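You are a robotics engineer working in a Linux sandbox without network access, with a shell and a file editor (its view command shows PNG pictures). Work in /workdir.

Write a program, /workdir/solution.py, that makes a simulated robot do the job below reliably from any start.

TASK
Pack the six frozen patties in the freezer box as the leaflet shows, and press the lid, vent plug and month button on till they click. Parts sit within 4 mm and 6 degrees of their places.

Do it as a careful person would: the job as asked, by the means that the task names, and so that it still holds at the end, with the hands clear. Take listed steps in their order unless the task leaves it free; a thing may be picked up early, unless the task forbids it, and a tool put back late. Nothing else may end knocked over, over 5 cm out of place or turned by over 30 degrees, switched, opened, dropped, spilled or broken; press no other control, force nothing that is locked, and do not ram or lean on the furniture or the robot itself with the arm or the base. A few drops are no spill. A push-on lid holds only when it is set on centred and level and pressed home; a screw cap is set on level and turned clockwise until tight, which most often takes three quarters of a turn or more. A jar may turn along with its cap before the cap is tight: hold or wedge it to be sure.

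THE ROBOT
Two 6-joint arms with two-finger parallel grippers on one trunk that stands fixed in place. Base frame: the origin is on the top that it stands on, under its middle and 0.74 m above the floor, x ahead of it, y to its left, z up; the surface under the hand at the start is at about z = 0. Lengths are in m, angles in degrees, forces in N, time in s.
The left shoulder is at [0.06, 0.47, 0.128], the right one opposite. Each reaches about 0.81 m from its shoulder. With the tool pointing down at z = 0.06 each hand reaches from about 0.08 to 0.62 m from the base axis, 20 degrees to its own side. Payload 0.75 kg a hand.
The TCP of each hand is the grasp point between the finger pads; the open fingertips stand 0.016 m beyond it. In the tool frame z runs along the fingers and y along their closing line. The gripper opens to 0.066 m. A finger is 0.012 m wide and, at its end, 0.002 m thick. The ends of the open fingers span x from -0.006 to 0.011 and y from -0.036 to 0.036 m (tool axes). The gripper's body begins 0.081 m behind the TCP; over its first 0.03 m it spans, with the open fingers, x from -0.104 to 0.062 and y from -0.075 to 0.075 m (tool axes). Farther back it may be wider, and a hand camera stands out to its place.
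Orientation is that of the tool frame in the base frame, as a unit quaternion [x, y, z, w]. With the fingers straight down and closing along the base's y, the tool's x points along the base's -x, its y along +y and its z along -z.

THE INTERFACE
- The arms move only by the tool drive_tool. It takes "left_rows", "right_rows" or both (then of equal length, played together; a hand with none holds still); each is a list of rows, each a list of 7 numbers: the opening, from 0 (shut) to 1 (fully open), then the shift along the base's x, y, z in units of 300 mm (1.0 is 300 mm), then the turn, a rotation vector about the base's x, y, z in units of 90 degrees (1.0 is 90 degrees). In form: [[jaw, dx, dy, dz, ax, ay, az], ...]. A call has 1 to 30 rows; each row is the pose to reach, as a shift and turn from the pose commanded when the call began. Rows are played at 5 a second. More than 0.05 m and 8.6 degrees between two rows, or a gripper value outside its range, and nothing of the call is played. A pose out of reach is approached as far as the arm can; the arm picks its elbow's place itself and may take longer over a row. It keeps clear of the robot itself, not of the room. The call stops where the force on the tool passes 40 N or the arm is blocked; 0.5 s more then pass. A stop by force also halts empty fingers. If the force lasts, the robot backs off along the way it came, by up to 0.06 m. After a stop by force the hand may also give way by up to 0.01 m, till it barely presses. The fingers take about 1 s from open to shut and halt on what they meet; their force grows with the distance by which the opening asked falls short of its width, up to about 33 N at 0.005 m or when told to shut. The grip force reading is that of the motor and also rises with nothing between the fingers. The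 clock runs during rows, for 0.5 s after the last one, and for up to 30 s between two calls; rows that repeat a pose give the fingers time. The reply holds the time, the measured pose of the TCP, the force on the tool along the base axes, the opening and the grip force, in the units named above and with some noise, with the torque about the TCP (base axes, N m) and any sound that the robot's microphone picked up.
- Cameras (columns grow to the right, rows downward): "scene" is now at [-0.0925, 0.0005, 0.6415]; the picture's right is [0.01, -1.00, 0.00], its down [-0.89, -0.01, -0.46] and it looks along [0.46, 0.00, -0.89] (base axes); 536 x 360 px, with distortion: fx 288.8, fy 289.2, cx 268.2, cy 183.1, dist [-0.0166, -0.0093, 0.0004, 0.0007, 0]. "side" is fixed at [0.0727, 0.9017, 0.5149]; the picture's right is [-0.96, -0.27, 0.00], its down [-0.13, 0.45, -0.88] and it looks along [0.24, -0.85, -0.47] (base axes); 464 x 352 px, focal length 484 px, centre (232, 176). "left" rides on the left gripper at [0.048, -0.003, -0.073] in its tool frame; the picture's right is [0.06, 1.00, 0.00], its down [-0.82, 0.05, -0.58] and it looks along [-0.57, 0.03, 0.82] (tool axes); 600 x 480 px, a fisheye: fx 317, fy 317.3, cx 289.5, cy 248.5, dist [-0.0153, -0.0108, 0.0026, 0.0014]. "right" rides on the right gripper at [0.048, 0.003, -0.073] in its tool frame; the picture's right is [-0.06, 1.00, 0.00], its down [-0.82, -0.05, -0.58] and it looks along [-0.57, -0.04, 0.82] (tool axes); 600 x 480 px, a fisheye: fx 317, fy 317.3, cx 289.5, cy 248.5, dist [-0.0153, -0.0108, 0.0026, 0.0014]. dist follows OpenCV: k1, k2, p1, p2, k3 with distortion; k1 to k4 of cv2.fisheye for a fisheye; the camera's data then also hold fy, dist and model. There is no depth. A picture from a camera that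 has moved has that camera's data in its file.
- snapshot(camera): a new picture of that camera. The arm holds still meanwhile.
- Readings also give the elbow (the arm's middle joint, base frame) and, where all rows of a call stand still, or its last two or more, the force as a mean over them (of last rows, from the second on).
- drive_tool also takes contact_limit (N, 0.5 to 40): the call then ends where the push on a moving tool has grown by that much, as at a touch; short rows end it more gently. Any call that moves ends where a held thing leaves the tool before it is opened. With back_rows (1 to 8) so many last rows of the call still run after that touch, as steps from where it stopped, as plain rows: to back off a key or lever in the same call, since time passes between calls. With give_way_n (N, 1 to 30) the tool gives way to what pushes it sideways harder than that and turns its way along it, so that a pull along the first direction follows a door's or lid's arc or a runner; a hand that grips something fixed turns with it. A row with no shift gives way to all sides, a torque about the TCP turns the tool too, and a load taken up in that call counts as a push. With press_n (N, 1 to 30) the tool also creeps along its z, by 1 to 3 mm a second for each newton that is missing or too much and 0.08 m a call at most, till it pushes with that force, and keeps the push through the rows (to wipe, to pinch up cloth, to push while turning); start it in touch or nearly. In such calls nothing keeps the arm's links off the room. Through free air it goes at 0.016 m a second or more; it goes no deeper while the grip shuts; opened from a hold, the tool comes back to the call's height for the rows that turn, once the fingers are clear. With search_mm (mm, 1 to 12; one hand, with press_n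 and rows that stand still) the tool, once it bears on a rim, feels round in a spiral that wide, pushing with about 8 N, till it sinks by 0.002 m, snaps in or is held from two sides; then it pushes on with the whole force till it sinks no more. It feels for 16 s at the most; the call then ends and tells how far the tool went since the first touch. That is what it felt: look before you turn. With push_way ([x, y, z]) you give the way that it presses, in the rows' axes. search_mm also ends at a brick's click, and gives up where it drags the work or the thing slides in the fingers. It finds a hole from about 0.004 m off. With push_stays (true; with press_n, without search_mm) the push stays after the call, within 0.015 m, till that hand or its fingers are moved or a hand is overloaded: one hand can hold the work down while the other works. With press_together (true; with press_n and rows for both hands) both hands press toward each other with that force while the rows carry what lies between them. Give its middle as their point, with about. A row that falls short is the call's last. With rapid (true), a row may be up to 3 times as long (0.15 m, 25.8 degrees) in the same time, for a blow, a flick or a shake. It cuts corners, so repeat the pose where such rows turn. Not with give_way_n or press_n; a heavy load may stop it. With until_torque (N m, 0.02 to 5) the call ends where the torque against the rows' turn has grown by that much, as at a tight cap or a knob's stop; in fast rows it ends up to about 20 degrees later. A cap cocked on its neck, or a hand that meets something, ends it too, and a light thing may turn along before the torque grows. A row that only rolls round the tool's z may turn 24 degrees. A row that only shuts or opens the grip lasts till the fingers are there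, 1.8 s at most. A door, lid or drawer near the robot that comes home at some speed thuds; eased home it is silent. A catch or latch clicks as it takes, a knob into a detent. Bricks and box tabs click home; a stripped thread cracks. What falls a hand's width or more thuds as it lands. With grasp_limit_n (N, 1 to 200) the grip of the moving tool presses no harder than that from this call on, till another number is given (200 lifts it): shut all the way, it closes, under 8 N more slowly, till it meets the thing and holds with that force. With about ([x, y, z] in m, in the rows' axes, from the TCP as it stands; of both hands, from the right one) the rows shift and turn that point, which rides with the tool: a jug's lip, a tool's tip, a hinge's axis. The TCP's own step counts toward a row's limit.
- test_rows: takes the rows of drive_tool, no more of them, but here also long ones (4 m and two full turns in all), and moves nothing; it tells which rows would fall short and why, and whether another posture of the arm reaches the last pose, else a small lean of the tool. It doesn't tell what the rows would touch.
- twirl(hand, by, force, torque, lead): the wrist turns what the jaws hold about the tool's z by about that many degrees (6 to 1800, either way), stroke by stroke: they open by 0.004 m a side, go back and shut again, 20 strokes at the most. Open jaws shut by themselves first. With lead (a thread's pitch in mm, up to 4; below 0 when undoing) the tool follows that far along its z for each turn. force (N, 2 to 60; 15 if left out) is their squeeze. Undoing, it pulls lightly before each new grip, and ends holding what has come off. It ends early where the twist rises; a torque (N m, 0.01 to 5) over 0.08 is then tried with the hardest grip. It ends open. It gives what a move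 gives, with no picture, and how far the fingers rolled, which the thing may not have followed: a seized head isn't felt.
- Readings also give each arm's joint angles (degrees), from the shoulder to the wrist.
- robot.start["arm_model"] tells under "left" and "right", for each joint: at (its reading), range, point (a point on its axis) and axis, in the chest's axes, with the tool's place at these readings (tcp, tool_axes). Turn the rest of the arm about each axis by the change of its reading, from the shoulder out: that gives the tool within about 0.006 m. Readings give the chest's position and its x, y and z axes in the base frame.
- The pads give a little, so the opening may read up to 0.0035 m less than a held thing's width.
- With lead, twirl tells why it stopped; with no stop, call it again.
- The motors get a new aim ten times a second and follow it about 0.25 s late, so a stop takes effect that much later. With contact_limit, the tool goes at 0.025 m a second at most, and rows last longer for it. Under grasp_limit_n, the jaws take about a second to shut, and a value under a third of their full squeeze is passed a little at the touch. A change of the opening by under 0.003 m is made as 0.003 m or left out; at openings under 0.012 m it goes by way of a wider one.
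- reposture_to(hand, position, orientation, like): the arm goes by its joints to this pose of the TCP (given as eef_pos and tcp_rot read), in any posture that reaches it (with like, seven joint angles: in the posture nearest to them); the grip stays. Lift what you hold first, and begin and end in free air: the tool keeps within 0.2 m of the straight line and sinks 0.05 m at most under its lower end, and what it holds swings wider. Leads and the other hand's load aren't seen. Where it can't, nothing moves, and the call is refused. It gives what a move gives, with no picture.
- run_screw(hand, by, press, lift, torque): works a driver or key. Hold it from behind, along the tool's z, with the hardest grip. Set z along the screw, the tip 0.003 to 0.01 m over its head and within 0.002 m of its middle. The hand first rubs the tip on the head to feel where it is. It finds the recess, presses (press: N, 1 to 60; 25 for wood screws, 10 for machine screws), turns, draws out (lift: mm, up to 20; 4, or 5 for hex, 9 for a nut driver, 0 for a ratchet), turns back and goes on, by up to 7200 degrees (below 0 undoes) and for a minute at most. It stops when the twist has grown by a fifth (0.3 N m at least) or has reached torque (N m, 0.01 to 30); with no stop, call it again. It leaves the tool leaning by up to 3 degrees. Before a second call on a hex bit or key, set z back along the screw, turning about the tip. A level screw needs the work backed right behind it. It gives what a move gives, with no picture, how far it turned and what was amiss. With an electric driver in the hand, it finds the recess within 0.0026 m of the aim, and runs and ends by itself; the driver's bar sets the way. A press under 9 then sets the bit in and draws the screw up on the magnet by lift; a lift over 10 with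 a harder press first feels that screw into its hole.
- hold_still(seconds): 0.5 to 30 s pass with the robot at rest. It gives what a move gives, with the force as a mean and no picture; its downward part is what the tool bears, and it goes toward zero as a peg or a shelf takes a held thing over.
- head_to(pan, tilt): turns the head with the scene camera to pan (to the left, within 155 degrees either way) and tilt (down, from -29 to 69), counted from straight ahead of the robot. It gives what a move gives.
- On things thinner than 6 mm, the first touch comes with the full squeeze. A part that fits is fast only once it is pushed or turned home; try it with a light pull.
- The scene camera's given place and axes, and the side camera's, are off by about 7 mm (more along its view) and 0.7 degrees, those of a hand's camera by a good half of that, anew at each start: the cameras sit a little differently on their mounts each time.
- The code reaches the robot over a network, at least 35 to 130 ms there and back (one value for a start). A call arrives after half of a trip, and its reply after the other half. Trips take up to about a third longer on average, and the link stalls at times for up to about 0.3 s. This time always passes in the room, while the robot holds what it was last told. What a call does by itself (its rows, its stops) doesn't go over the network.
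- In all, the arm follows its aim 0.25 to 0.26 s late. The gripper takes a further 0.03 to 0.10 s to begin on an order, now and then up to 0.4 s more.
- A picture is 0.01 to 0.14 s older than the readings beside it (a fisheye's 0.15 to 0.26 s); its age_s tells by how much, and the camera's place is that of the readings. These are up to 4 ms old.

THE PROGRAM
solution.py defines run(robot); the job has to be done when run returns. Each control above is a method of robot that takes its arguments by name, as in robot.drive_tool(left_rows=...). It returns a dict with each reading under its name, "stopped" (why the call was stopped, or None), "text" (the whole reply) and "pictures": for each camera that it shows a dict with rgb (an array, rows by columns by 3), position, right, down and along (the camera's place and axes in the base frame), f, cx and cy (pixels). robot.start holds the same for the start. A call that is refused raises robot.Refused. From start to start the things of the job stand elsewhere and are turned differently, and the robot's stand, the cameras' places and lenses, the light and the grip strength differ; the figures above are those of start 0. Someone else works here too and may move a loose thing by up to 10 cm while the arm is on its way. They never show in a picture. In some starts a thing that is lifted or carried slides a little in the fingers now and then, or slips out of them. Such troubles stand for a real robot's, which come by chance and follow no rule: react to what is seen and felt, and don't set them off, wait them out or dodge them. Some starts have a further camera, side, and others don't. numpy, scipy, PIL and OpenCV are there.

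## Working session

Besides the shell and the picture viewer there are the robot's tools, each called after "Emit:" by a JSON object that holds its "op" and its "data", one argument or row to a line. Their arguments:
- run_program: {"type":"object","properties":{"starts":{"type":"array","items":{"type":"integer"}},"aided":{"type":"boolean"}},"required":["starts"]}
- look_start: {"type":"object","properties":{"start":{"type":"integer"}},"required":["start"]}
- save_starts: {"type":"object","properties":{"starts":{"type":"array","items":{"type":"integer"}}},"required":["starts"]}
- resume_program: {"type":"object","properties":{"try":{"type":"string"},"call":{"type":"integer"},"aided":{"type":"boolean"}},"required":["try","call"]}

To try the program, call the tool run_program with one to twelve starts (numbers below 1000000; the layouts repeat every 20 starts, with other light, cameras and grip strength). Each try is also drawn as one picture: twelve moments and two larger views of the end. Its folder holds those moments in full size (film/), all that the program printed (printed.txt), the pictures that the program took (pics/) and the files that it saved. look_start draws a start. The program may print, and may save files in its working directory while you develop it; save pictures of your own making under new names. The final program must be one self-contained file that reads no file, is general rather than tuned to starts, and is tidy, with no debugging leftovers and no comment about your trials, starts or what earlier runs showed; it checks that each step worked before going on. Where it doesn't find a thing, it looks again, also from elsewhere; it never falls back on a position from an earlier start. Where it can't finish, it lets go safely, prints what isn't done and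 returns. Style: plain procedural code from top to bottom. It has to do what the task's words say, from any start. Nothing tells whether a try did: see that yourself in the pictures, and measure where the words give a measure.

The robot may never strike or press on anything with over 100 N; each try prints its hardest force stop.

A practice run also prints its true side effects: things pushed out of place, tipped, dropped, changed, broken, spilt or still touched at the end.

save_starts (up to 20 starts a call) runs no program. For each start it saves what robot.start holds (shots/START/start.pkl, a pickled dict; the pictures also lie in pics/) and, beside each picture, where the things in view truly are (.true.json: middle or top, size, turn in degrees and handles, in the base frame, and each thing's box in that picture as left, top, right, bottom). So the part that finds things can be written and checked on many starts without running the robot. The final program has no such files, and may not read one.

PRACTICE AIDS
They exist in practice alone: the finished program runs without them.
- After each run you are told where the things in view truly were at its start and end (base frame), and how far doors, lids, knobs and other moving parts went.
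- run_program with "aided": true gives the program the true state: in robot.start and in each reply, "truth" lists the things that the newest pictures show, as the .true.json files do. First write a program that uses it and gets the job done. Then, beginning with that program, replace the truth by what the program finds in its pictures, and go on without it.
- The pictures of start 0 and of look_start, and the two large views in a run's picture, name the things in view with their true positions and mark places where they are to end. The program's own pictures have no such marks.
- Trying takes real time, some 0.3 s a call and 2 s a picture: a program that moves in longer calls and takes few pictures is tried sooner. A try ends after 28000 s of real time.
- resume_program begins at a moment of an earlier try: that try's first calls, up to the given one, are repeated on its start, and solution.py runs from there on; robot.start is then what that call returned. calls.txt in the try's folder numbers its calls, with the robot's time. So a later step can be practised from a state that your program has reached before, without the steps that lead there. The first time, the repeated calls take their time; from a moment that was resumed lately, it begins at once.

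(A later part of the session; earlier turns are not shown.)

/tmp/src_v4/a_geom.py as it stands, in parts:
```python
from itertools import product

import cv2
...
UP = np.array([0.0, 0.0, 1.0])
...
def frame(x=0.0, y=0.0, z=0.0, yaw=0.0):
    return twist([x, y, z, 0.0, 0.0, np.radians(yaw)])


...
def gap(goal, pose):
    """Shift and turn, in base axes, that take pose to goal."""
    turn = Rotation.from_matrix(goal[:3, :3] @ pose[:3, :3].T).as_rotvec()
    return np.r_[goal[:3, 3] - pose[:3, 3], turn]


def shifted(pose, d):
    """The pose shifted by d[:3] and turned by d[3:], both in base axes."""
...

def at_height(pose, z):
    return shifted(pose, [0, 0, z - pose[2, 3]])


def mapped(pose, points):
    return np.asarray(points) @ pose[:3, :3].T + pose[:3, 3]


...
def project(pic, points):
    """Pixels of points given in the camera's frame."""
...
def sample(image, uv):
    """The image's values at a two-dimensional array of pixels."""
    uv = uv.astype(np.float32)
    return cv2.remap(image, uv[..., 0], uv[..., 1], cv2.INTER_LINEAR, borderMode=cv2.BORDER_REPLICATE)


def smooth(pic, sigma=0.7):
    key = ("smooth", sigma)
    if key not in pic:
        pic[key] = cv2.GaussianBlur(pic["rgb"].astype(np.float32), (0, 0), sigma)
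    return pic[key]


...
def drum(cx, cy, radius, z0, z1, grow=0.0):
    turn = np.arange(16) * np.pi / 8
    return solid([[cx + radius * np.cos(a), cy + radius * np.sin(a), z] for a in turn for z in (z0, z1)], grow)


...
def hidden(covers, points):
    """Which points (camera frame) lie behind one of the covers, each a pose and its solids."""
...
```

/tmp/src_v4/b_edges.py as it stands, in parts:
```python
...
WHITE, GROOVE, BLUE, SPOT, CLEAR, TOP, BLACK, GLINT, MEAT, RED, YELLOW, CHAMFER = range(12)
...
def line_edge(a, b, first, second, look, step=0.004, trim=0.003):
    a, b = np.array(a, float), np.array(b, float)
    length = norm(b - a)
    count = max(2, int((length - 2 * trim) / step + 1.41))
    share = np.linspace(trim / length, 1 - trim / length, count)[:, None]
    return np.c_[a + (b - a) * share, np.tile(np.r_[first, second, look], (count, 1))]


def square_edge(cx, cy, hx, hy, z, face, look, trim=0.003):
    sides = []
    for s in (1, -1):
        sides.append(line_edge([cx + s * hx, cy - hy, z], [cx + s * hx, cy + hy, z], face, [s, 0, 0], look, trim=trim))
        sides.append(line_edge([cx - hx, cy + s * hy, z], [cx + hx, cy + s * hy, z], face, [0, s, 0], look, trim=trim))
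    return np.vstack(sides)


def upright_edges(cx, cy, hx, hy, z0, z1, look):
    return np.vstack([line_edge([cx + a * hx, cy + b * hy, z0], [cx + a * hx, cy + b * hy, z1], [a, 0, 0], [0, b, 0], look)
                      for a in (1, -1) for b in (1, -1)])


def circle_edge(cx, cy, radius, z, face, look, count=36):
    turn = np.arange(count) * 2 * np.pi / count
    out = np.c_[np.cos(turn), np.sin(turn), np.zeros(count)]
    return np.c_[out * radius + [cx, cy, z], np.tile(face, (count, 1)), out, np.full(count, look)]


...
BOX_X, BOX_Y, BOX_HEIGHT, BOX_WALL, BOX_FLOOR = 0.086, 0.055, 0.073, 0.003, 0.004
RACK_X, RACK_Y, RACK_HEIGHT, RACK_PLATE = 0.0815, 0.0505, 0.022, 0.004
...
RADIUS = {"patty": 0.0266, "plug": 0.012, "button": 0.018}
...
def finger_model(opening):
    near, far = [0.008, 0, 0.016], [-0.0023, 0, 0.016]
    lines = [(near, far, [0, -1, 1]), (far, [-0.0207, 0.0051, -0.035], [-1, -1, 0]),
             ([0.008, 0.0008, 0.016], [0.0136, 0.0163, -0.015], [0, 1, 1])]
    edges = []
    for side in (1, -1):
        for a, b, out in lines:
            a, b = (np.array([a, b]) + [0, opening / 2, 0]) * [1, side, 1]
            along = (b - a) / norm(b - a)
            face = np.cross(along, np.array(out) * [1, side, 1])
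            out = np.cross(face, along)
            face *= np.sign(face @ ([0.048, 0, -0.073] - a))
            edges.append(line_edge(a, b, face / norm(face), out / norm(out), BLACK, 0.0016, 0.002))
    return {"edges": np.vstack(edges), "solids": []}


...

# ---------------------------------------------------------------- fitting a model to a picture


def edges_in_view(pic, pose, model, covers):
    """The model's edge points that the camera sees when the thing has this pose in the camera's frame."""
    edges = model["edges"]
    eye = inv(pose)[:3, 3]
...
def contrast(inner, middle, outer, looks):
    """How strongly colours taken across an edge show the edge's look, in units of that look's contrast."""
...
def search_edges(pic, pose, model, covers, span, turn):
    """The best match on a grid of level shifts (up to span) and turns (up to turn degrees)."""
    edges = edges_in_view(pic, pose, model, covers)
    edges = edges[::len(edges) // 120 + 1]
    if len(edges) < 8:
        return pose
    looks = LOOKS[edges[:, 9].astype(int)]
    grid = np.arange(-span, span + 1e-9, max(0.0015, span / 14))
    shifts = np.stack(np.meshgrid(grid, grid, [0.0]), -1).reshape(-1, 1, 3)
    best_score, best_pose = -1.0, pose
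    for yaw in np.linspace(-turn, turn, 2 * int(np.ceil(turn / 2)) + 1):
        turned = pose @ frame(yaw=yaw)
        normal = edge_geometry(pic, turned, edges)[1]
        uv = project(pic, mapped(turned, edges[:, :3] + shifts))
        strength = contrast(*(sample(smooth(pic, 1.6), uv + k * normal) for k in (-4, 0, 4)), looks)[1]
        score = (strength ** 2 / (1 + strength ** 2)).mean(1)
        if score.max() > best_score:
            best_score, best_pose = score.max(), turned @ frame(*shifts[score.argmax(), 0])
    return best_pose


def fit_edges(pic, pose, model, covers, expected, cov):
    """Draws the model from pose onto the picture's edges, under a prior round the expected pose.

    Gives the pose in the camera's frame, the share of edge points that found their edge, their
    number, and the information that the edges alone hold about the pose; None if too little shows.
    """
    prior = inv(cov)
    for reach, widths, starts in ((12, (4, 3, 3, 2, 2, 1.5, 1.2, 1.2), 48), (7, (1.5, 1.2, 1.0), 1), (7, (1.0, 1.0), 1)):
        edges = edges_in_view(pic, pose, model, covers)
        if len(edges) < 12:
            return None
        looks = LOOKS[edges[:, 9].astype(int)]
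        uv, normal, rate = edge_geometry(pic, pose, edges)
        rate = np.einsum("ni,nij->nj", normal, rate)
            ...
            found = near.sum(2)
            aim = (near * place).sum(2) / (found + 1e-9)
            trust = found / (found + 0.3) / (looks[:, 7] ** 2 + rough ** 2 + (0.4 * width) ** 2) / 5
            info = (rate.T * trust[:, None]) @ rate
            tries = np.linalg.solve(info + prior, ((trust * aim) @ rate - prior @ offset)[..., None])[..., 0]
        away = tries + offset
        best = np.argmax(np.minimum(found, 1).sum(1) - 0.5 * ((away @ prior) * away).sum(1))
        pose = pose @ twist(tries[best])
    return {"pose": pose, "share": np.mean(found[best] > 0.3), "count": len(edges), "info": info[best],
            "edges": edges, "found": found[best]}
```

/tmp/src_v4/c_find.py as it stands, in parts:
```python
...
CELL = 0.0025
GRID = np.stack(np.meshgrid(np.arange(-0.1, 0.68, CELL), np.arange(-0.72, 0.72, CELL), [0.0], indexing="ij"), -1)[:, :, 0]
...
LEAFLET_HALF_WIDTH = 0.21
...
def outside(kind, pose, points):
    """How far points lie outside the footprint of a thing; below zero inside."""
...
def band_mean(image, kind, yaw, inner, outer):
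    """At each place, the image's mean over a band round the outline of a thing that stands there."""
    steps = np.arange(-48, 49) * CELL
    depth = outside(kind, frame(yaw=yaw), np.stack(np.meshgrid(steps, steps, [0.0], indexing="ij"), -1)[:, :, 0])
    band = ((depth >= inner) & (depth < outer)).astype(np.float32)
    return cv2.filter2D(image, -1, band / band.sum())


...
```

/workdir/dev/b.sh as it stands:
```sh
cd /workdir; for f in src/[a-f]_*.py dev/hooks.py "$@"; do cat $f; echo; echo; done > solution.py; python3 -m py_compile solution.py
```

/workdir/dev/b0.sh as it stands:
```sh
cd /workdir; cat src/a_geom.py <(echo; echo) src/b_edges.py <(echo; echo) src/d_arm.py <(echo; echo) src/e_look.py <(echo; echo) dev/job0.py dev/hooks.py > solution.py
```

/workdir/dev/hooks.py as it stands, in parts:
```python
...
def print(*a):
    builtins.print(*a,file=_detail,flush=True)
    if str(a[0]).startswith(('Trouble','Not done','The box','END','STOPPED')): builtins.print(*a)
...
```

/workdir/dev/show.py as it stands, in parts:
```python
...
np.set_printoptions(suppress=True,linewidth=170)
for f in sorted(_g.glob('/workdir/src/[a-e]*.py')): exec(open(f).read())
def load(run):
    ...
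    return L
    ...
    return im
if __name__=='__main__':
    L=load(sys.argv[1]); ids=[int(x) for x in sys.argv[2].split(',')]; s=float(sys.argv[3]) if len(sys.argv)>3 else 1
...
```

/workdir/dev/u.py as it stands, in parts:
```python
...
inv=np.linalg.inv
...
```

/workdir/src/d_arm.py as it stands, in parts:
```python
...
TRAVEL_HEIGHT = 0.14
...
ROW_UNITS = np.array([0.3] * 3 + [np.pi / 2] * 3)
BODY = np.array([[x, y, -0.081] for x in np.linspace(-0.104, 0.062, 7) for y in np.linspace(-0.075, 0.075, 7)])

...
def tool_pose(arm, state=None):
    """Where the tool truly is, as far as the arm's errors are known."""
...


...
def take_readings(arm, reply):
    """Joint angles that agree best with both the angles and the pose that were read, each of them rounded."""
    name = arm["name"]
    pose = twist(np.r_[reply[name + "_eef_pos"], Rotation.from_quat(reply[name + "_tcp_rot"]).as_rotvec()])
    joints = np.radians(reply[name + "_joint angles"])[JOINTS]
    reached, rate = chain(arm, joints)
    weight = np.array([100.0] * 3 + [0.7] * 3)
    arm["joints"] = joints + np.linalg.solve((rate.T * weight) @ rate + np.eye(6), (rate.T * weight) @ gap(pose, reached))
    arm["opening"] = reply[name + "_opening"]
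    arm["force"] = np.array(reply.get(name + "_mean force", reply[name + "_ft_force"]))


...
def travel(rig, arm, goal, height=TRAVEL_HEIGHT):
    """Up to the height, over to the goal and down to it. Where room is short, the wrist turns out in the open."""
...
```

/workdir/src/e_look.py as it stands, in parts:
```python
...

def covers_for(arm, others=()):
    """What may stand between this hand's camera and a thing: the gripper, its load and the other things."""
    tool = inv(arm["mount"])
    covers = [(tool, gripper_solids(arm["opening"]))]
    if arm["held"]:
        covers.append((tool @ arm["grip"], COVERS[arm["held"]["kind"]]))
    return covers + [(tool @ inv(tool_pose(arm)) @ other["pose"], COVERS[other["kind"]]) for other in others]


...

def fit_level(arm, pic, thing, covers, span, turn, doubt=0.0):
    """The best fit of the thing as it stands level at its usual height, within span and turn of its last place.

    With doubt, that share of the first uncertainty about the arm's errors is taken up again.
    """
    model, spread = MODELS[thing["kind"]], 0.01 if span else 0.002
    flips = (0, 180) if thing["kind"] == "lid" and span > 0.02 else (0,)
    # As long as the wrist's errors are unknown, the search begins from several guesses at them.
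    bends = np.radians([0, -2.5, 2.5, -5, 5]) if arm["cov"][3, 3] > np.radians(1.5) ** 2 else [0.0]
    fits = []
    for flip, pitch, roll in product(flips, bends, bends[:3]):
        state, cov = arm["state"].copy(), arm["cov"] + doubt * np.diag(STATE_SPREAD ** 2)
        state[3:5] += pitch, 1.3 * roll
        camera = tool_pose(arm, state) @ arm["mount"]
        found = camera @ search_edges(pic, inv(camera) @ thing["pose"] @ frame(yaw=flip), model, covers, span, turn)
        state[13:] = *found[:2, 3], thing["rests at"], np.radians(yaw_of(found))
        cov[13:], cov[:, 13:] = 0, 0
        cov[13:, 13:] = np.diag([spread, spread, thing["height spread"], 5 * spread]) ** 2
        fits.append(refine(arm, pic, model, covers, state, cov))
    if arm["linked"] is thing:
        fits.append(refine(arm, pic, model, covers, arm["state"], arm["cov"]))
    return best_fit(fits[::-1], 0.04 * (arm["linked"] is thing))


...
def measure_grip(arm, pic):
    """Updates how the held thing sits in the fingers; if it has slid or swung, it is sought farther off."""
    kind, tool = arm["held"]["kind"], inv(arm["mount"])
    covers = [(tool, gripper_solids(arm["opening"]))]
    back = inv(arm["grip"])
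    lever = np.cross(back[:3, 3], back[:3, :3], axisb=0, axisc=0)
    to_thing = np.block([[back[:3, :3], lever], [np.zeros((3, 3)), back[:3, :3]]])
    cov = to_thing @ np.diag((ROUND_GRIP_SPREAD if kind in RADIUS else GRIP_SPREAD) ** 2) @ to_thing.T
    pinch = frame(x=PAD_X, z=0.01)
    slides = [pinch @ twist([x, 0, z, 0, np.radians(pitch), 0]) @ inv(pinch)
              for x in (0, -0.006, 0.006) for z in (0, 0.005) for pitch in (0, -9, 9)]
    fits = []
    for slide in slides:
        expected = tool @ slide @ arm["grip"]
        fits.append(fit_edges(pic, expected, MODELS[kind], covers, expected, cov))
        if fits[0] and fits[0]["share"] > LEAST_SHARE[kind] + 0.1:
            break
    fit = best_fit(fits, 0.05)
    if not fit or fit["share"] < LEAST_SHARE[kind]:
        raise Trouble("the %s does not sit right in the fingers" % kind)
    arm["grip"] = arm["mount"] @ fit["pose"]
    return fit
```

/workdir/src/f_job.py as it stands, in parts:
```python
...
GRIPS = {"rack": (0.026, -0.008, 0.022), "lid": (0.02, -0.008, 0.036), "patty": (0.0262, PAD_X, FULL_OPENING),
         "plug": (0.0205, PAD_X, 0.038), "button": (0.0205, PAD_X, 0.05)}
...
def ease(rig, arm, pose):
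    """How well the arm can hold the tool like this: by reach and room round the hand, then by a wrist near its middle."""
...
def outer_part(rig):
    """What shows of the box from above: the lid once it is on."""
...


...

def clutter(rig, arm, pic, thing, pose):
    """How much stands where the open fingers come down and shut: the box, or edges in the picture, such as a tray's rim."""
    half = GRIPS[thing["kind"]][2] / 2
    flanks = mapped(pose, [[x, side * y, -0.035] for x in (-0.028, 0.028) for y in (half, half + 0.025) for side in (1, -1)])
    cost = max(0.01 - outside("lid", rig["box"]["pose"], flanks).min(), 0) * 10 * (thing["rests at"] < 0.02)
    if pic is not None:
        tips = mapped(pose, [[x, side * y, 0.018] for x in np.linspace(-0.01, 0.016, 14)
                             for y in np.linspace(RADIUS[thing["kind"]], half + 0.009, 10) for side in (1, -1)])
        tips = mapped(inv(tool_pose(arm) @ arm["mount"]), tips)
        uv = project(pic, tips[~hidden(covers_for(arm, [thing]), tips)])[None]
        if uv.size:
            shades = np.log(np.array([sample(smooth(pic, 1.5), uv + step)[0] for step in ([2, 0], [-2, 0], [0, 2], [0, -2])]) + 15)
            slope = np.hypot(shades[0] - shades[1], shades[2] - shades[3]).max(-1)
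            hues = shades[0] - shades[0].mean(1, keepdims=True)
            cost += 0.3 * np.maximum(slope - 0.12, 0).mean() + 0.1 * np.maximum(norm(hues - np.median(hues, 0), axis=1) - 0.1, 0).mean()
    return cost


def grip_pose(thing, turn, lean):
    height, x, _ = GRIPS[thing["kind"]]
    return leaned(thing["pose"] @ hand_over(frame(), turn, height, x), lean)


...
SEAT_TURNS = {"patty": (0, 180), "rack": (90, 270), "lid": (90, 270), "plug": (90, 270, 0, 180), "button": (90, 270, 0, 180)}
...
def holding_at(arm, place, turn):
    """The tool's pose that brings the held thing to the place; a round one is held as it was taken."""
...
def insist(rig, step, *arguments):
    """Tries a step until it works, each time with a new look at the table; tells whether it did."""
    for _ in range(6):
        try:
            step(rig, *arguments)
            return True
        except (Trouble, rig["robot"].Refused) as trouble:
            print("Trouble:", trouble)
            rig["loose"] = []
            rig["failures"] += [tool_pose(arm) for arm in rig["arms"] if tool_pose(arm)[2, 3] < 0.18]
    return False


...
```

```bash
cd /workdir && awk 'length>120{print FILENAME":"FNR": "$0}' src/*.py
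```

```text
src/b_edges.py:41:     return np.vstack([line_edge([cx + a * hx, cy + b * hy, z0], [cx + a * hx, cy + b * hy, z1], [a, 0, 0], [0, b, 0], look)
src/b_edges.py:72:             edges += [square_edge(*post, RACK_HEIGHT, UP, WHITE, 0.002), upright_edges(*post, RACK_PLATE, RACK_HEIGHT, WHITE)]
src/b_edges.py:94:     return {"edges": np.vstack([circle_edge(0, 0, radius, top, UP, MEAT, 60), circle_edge(0, 0, radius, 0.002, -UP, MEAT, 60)]),
src/b_edges.py:140:     edges, outline = edges[np.where(outline, first != second, first)], outline[np.where(outline, first != second, first)]
src/b_edges.py:179:     raw, strength = contrast(colours[rows, centre - half], colours[:, centre], colours[rows, centre + half], looks[:, None])
src/b_edges.py:215:     for reach, widths, starts in ((12, (4, 3, 3, 2, 2, 1.5, 1.2, 1.2), 48), (7, (1.5, 1.2, 1.0), 1), (7, (1.0, 1.0), 1)):
src/b_edges.py:229:             near = weight * np.exp(-0.5 * ((place - (tries @ rate.T)[:, :, None]) / np.hypot(width, rough)[:, None]) ** 2)
src/c_find.py:4: GRID = np.stack(np.meshgrid(np.arange(-0.1, 0.68, CELL), np.arange(-0.72, 0.72, CELL), [0.0], indexing="ij"), -1)[:, :, 0]
src/d_arm.py:8: STATE_SPREAD = np.r_[np.radians([1.2, 0.9, 0.9, 2.8, 1.8, 1.2]), [0.002] * 3, np.radians([0.7, 0.7, 1.5]), 0.002, np.ones(4)]
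src/d_arm.py:80:     arm["joints"] = joints + np.linalg.solve((rate.T * weight) @ rate + np.eye(6), (rate.T * weight) @ gap(pose, reached))
src/d_arm.py:218:     """Pushes a little harder and keeps the tip over the spot. Only shoulder and elbow are loaded, so the wrist stays put."""
src/e_look.py:23:     shifts = np.stack(np.meshgrid(np.arange(-14, 15), np.arange(-12, 13), np.arange(-20, 21, 2)), -1).reshape(-1, 1, 3) / 1000
src/f_job.py:39:     """How well the arm can hold the tool like this: by reach and room round the hand, then by a wrist near its middle."""
src/f_job.py:87:     """Finds the box and the loose parts with the head's camera, from one side after another till the wanted kind shows."""
src/f_job.py:96:         allowed = (GRID[..., 0] < rig["leaflet"][0]) | (abs(GRID[..., 1] - rig["leaflet"][1]) > LEAFLET_HALF_WIDTH + 0.03)
src/f_job.py:237:     """How much stands where the open fingers come down and shut: the box, or edges in the picture, such as a tray's rim."""
src/f_job.py:239:     flanks = mapped(pose, [[x, side * y, -0.035] for x in (-0.028, 0.028) for y in (half, half + 0.025) for side in (1, -1)])
src/f_job.py:247:             shades = np.log(np.array([sample(smooth(pic, 1.5), uv + step)[0] for step in ([2, 0], [-2, 0], [0, 2], [0, -2])]) + 15)
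src/f_job.py:250:             cost += 0.3 * np.maximum(slope - 0.12, 0).mean() + 0.1 * np.maximum(norm(hues - np.median(hues, 0), axis=1) - 0.1, 0).mean()
src/f_job.py:291: SEAT_TURNS = {"patty": (0, 180), "rack": (90, 270), "lid": (90, 270), "plug": (90, 270, 0, 180), "button": (90, 270, 0, 180)}
src/f_job.py:327:     turn = max(SEAT_TURNS[kind], key=lambda turn: ease(rig, arm, holding_at(arm, at_height(holder["pose"] @ seat, clear), turn)))
src/f_job.py:353:     """Takes a part to its seat. Once it has left the fingers there, even by a slip, it counts as packed but unchecked."""
src/f_job.py:434:         travel(rig, arm, shifted(arm["taken at"], 0.03 * UP), TRAVEL_HEIGHT if arm["held"] is not outer_part(rig) else 0.11)
src/f_job.py:482:     box = {"kind": "box", "pose": None, "rests at": BOX_HEIGHT, "height spread": 0.0005, "sits": True, "seat": np.eye(4)}
```

```bash
cd /workdir && cp -r src /tmp/src_v5 && python3 - <<'EOF'
def sub(path, old, new):
    s=open(path).read(); assert s.count(old)==1,(path,old,s.count(old)); open(path,'w').write(s.replace(old,new))
G='src/a_geom.py'; B='src/b_edges.py'; C='src/c_find.py'; J='src/f_job.py'; A='src/d_arm.py'; E='src/e_look.py'
sub(G,'from itertools import product\n','''"""Packs three racks and six patties into the freezer box, and presses on lid, vent plug and month button.

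The head's camera finds the parts by colour and outline. A hand's camera then locates each part and its seat
exactly, by fitting a model of its edges, which also corrects the arm's readings. Every part is checked once it is
set in, by sight or by its click, and a step that goes wrong is tried again after a new look at the table.

Poses are 4 x 4 matrices, in the base frame unless told otherwise. Lengths are in metres.
"""

from itertools import product
''')
sub(G,'''def at_height(pose, z):''','''def lattice(xs, ys, zs=(0.0,)):
    """All points with these coordinates, indexed by x, y and z."""
    return np.stack(np.meshgrid(xs, ys, zs, indexing="ij"), -1)


def at_height(pose, z):''')
sub(B,'''    return np.vstack([line_edge([cx + a * hx, cy + b * hy, z0], [cx + a * hx, cy + b * hy, z1], [a, 0, 0], [0, b, 0], look)
                      for a in (1, -1) for b in (1, -1)])
''','''    edges = []
    for a, b in product((1, -1), (1, -1)):
        x, y = cx + a * hx, cy + b * hy
        edges.append(line_edge([x, y, z0], [x, y, z1], [a, 0, 0], [0, b, 0], look))
    return np.vstack(edges)
''')
sub(B,'''            edges += [square_edge(*post, RACK_HEIGHT, UP, WHITE, 0.002), upright_edges(*post, RACK_PLATE, RACK_HEIGHT, WHITE)]
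''','''            edges.append(square_edge(*post, RACK_HEIGHT, UP, WHITE, 0.002))
            edges.append(upright_edges(*post, RACK_PLATE, RACK_HEIGHT, WHITE))
''')
sub(B,'''    return {"edges": np.vstack([circle_edge(0, 0, radius, top, UP, MEAT, 60), circle_edge(0, 0, radius, 0.002, -UP, MEAT, 60)]),
            "solids": [drum(0, 0, radius, 0.002, top)]}
''','''    edges = [circle_edge(0, 0, radius, top, UP, MEAT, 60), circle_edge(0, 0, radius, 0.002, -UP, MEAT, 60)]
    return {"edges": np.vstack(edges), "solids": [drum(0, 0, radius, 0.002, top)]}
''')
sub(B,'''    edges, outline = edges[np.where(outline, first != second, first)], outline[np.where(outline, first != second, first)]
''','''    facing = np.where(outline, first != second, first)
    edges, outline = edges[facing], outline[facing]
''')
sub(B,'''    raw, strength = contrast(colours[rows, centre - half], colours[:, centre], colours[rows, centre + half], looks[:, None])
''','''    inner, outer = colours[rows, centre - half], colours[rows, centre + half]
    raw, strength = contrast(inner, colours[:, centre], outer, looks[:, None])
''')
sub(B,'''    for reach, widths, starts in ((12, (4, 3, 3, 2, 2, 1.5, 1.2, 1.2), 48), (7, (1.5, 1.2, 1.0), 1), (7, (1.0, 1.0), 1)):
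''','''    for reach, widths, starts in FIT_STAGES:
''')
sub(B,'''# ---------------------------------------------------------------- fitting a model to a picture

''','''# ---------------------------------------------------------------- fitting a model to a picture

# How far edges are sought (pixels), how loosely they are matched step by step (pixels), and from how many guesses.
FIT_STAGES = ((12, (4, 3, 3, 2, 2, 1.5, 1.2, 1.2), 48), (7, (1.5, 1.2, 1.0), 1), (7, (1.0, 1.0), 1))

''')
sub(B,'''            near = weight * np.exp(-0.5 * ((place - (tries @ rate.T)[:, :, None]) / np.hypot(width, rough)[:, None]) ** 2)
''','''            miss = (place - (tries @ rate.T)[:, :, None]) / np.hypot(width, rough)[:, None]
            near = weight * np.exp(-0.5 * miss ** 2)
''')
sub(B,'''    shifts = np.stack(np.meshgrid(grid, grid, [0.0]), -1).reshape(-1, 1, 3)
''','''    shifts = lattice(grid, grid).reshape(-1, 1, 3)
''')
sub(B,'''    Gives the pose in the camera's frame, the share of edge points that found their edge, their
    number, and the information that the edges alone hold about the pose; None if too little shows.
''','''    Gives the pose in the camera's frame, the share of edge points that found their edge, and the
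    information that the edges alone hold about the pose; None if too little shows.
''')
sub(B,'''    return {"pose": pose, "share": np.mean(found[best] > 0.3), "count": len(edges), "info": info[best],
            "edges": edges, "found": found[best]}
''','''    return {"pose": pose, "share": np.mean(found[best] > 0.3), "info": info[best]}
''')
sub(C,'''GRID = np.stack(np.meshgrid(np.arange(-0.1, 0.68, CELL), np.arange(-0.72, 0.72, CELL), [0.0], indexing="ij"), -1)[:, :, 0]
''','''GRID = lattice(np.arange(-0.1, 0.68, CELL), np.arange(-0.72, 0.72, CELL))[:, :, 0]
''')
sub(C,'''np.stack(np.meshgrid(steps, steps, [0.0], indexing="ij"), -1)[:, :, 0])''','''lattice(steps, steps)[:, :, 0])''')
sub(A,'''STATE_SPREAD = np.r_[np.radians([1.2, 0.9, 0.9, 2.8, 1.8, 1.2]), [0.002] * 3, np.radians([0.7, 0.7, 1.5]), 0.002, np.ones(4)]
''','''STATE_SPREAD = np.r_[np.radians([1.2, 0.9, 0.9, 2.8, 1.8, 1.2]), [0.002] * 3, np.radians([0.7, 0.7, 1.5]), 0.002,
                     np.ones(4)]
''')
sub(A,'''    weight = np.array([100.0] * 3 + [0.7] * 3)
    arm["joints"] = joints + np.linalg.solve((rate.T * weight) @ rate + np.eye(6), (rate.T * weight) @ gap(pose, reached))
''','''    weighted = rate.T * ([100.0] * 3 + [0.7] * 3)
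    arm["joints"] = joints + np.linalg.solve(weighted @ rate + np.eye(6), weighted @ gap(pose, reached))
''')
sub(A,'''    """Pushes a little harder and keeps the tip over the spot. Only shoulder and elbow are loaded, so the wrist stays put."""''',
'''    """Pushes a little harder and keeps the tip over the spot; loads only shoulder and elbow, so the wrist stays put."""''')
sub(A,'''BODY = np.array([[x, y, -0.081] for x in np.linspace(-0.104, 0.062, 7) for y in np.linspace(-0.075, 0.075, 7)])''',
'''BODY = lattice(np.linspace(-0.104, 0.062, 7), np.linspace(-0.075, 0.075, 7), [-0.081]).reshape(-1, 3)''')
sub(E,'''    shifts = np.stack(np.meshgrid(np.arange(-14, 15), np.arange(-12, 13), np.arange(-20, 21, 2)), -1).reshape(-1, 1, 3) / 1000
''','''    shifts = lattice(np.arange(-14, 15), np.arange(-12, 13), np.arange(-20, 21, 2)).reshape(-1, 1, 3) / 1000
''')
sub(E,'''    arm["grip"] = arm["mount"] @ fit["pose"]
    return fit''','''    arm["grip"] = arm["mount"] @ fit["pose"]''')
sub(J,'''    """How well the arm can hold the tool like this: by reach and room round the hand, then by a wrist near its middle."""''',
'''    """How well the arm can hold the tool like this: by reach and room round the hand, then by an unturned wrist."""''')
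sub(J,'''    """Finds the box and the loose parts with the head's camera, from one side after another till the wanted kind shows."""''',
'''    """Finds the box and the loose parts with the head's camera, turning it about till the wanted kind shows."""''')
sub(J,'''        allowed = (GRID[..., 0] < rig["leaflet"][0]) | (abs(GRID[..., 1] - rig["leaflet"][1]) > LEAFLET_HALF_WIDTH + 0.03)
''','''        allowed = GRID[..., 0] < rig["leaflet"][0]
        allowed |= abs(GRID[..., 1] - rig["leaflet"][1]) > LEAFLET_HALF_WIDTH + 0.03
''')
s=open(J).read(); a=s.index('def clutter('); b=s.index('def grip_pose(')
s=s[:a]+'''def unevenness(pic, uv):
    """How much the picture changes in shade and hue at these pixels."""
    steps = ([2, 0], [-2, 0], [0, 2], [0, -2])
    shades = np.log(np.array([sample(smooth(pic, 1.5), uv[None] + step)[0] for step in steps]) + 15)
    slope = np.hypot(shades[0] - shades[1], shades[2] - shades[3]).max(-1)
    hues = shades[0] - shades[0].mean(1, keepdims=True)
    oddness = norm(hues - np.median(hues, 0), axis=1)
    return 0.3 * np.maximum(slope - 0.12, 0).mean() + 0.1 * np.maximum(oddness - 0.1, 0).mean()


def clutter(rig, arm, pic, thing, pose):
    """How much stands where the open fingers come down and shut: the box, or edges such as a tray's rim."""
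    half, sides = GRIPS[thing["kind"]][2] / 2, [[1], [-1]]
    flanks = mapped(pose, lattice([-0.028, 0.028], np.multiply(sides, [half, half + 0.025]), [-0.035]))
    cost = max(0.01 - outside("lid", rig["box"]["pose"], flanks).min(), 0) * 10 * (thing["rests at"] < 0.02)
    if pic is None:
        return cost
    sweep = np.multiply(sides, np.linspace(RADIUS[thing["kind"]], half + 0.009, 10))
    tips = mapped(pose, lattice(np.linspace(-0.01, 0.016, 14), sweep, [0.018]).reshape(-1, 3))
    tips = mapped(inv(tool_pose(arm) @ arm["mount"]), tips)
    tips = tips[~hidden(covers_for(arm, [thing]), tips)]
    return cost + (unevenness(pic, project(pic, tips)) if len(tips) else 0)


'''+s[b:]
open(J,'w').write(s)
sub(J,'''"lid": (90, 270), "plug": (90, 270, 0, 180), "button": (90, 270, 0, 180)}''','''"lid": (90, 270),
              "plug": (90, 270, 0, 180), "button": (90, 270, 0, 180)}''')
sub(J,'''    turn = max(SEAT_TURNS[kind], key=lambda turn: ease(rig, arm, holding_at(arm, at_height(holder["pose"] @ seat, clear), turn)))
''','''    above = at_height(holder["pose"] @ seat, clear)
    turn = max(SEAT_TURNS[kind], key=lambda turn: ease(rig, arm, holding_at(arm, above, turn)))
''')
sub(J,'''    """Takes a part to its seat. Once it has left the fingers there, even by a slip, it counts as packed but unchecked."""''',
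'''    """Takes a part to its seat. Once out of the fingers there, even by a slip, it counts as packed but unchecked."""''')
sub(J,'''        travel(rig, arm, shifted(arm["taken at"], 0.03 * UP), TRAVEL_HEIGHT if arm["held"] is not outer_part(rig) else 0.11)
''','''        height = 0.11 if arm["held"] is outer_part(rig) else TRAVEL_HEIGHT
        travel(rig, arm, shifted(arm["taken at"], 0.03 * UP), height)
''')
sub(J,'''    box = {"kind": "box", "pose": None, "rests at": BOX_HEIGHT, "height spread": 0.0005, "sits": True, "seat": np.eye(4)}
''','''    box = {"kind": "box", "pose": None, "seat": frame(), "sits": True, "rests at": BOX_HEIGHT, "height spread": 0.0005}
''')
sub(J,'''        except (Trouble, rig["robot"].Refused) as trouble:''','''        except (Trouble, rig["robot"].Refused, np.linalg.LinAlgError) as trouble:''')
EOF
cat > dev/mk.py <<'EOF'
# mk.py [final | tweak files...]: builds /workdir/solution.py
import glob,sys
def source(dev,last='f'):
    s='\n\n\n'.join(open(f).read().strip('\n') for f in sorted(glob.glob('/workdir/src/[a-%s]_*.py'%last)))+'\n'
    if dev:
        for old,new in (('"info": info[best]}','"info": info[best], "count": len(edges), "edges": edges, "found": found[best]}'),
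                        ('    arm["grip"] = arm["mount"] @ fit["pose"]\n','    arm["grip"] = arm["mount"] @ fit["pose"]\n    return fit\n')):
            assert s.count(old)==1; s=s.replace(old,new)
    return s
if __name__=='__main__':
    if sys.argv[1:]==['final']: s=source(False)
    else: s='\n\n'.join([source(True)]+[open(f).read() for f in ['/workdir/dev/hooks.py']+sys.argv[1:]])
    compile(s,'solution.py','exec'); open('/workdir/solution.py','w').write(s)
EOF
echo 'cd /workdir; python3 dev/mk.py "$@"' > dev/b.sh
sed -i "s#^for f in sorted(_g.glob('/workdir/src/\[a-e\]\*.py')): exec(open(f).read())#import mk; exec(mk.source(True,'f'))#" dev/show.py
bash dev/b.sh final; awk 'length>120{print FNR": "$0}' solution.py
python3 - <<'EOF'
import ast,re,glob,numpy as np,pickle,cv2
s=open('/workdir/solution.py').read(); t=ast.parse(s)
names=[n.name for n in t.body if isinstance(n,(ast.FunctionDef,ast.ClassDef))]+[x.id for n in t.body if isinstance(n,ast.Assign) for tg in n.targets for x in ast.walk(tg) if isinstance(x,ast.Name)]
print('unused',[n for n in names if len(re.findall(r'\b%s\b'%n,s))<2], 'lines',s.count('\n'))
for f in [n for n in ast.walk(t) if isinstance(n,ast.FunctionDef)]:
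    used={x.id for x in ast.walk(f) if isinstance(x,ast.Name) and isinstance(x.ctx,ast.Load)}
    un=[a.arg for a in f.args.args if a.arg not in used]+[x.id for x in ast.walk(f) if isinstance(x,ast.Name) and isinstance(x.ctx,ast.Store) and x.id not in used and x.id!='_']
    if un: print(f.name,un)
new={}; exec(s,new); old={}; exec('\n\n'.join(open(f).read() for f in sorted(glob.glob('/tmp/src_v5/[a-f]_*.py'))),old)
for k in new['MODELS']: assert np.allclose(new['MODELS'][k]['edges'],old['MODELS'][k]['edges'])
assert np.allclose(new['GRID'],old['GRID']) and np.allclose(new['BODY'],old['BODY'])
L=pickle.load(open('/workdir/runs/023_start125/log.pkl','rb'))
for p in L['pics']: p['rgb']=cv2.imdecode(p['rgb'],1)
rig={'box':{'pose':new['frame'](0.2,0.2,0.073)},'leaflet':np.array([.55,.1])}
for f in [f for f in L['fits'] if f['what'] in('patty','plug','button') and f['fit']][::5]:
    arm,thing,span,others,k=pickle.loads(f['before']); pic=L['pics'][f['pic']]
    c=[[g['clutter'](rig,arm,pic,thing,g['grip_pose'](thing,a,0)) for a in range(0,360,40)] for g in (old,new)]
    r=[g['fit_level'](arm,pic,thing,g['covers_for'](arm,others),span,0)['state'][13:16] for g in (old,new)]
    print(np.abs(np.subtract(*c)).max().round(9),np.abs(np.subtract(*r)).max().round(9),end=' | ')
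EOF
```

```text
unused ['run'] lines 1509
7e-09 0.0 | 0.0 0.0 | 2e-09 0.0 | 7e-09 0.0 | 0.0 0.0 | 4e-09 0.0 | 
```

```bash
cd /workdir && bash dev/b.sh && tail -5 solution.py && rm -rf runs/012_* runs/013_* runs/017_*/pics runs/018_*/pics runs/019_*/pics; df -h /workdir | tail -1
```

```text
        install(rig); globals().get('tweak',lambda rig:0)(rig)
    return _insist(rig,*a)
def run(robot):
    try: _run(robot)
    finally: dump()
/dev/vda        252G  4.2G   78G   6% /
```

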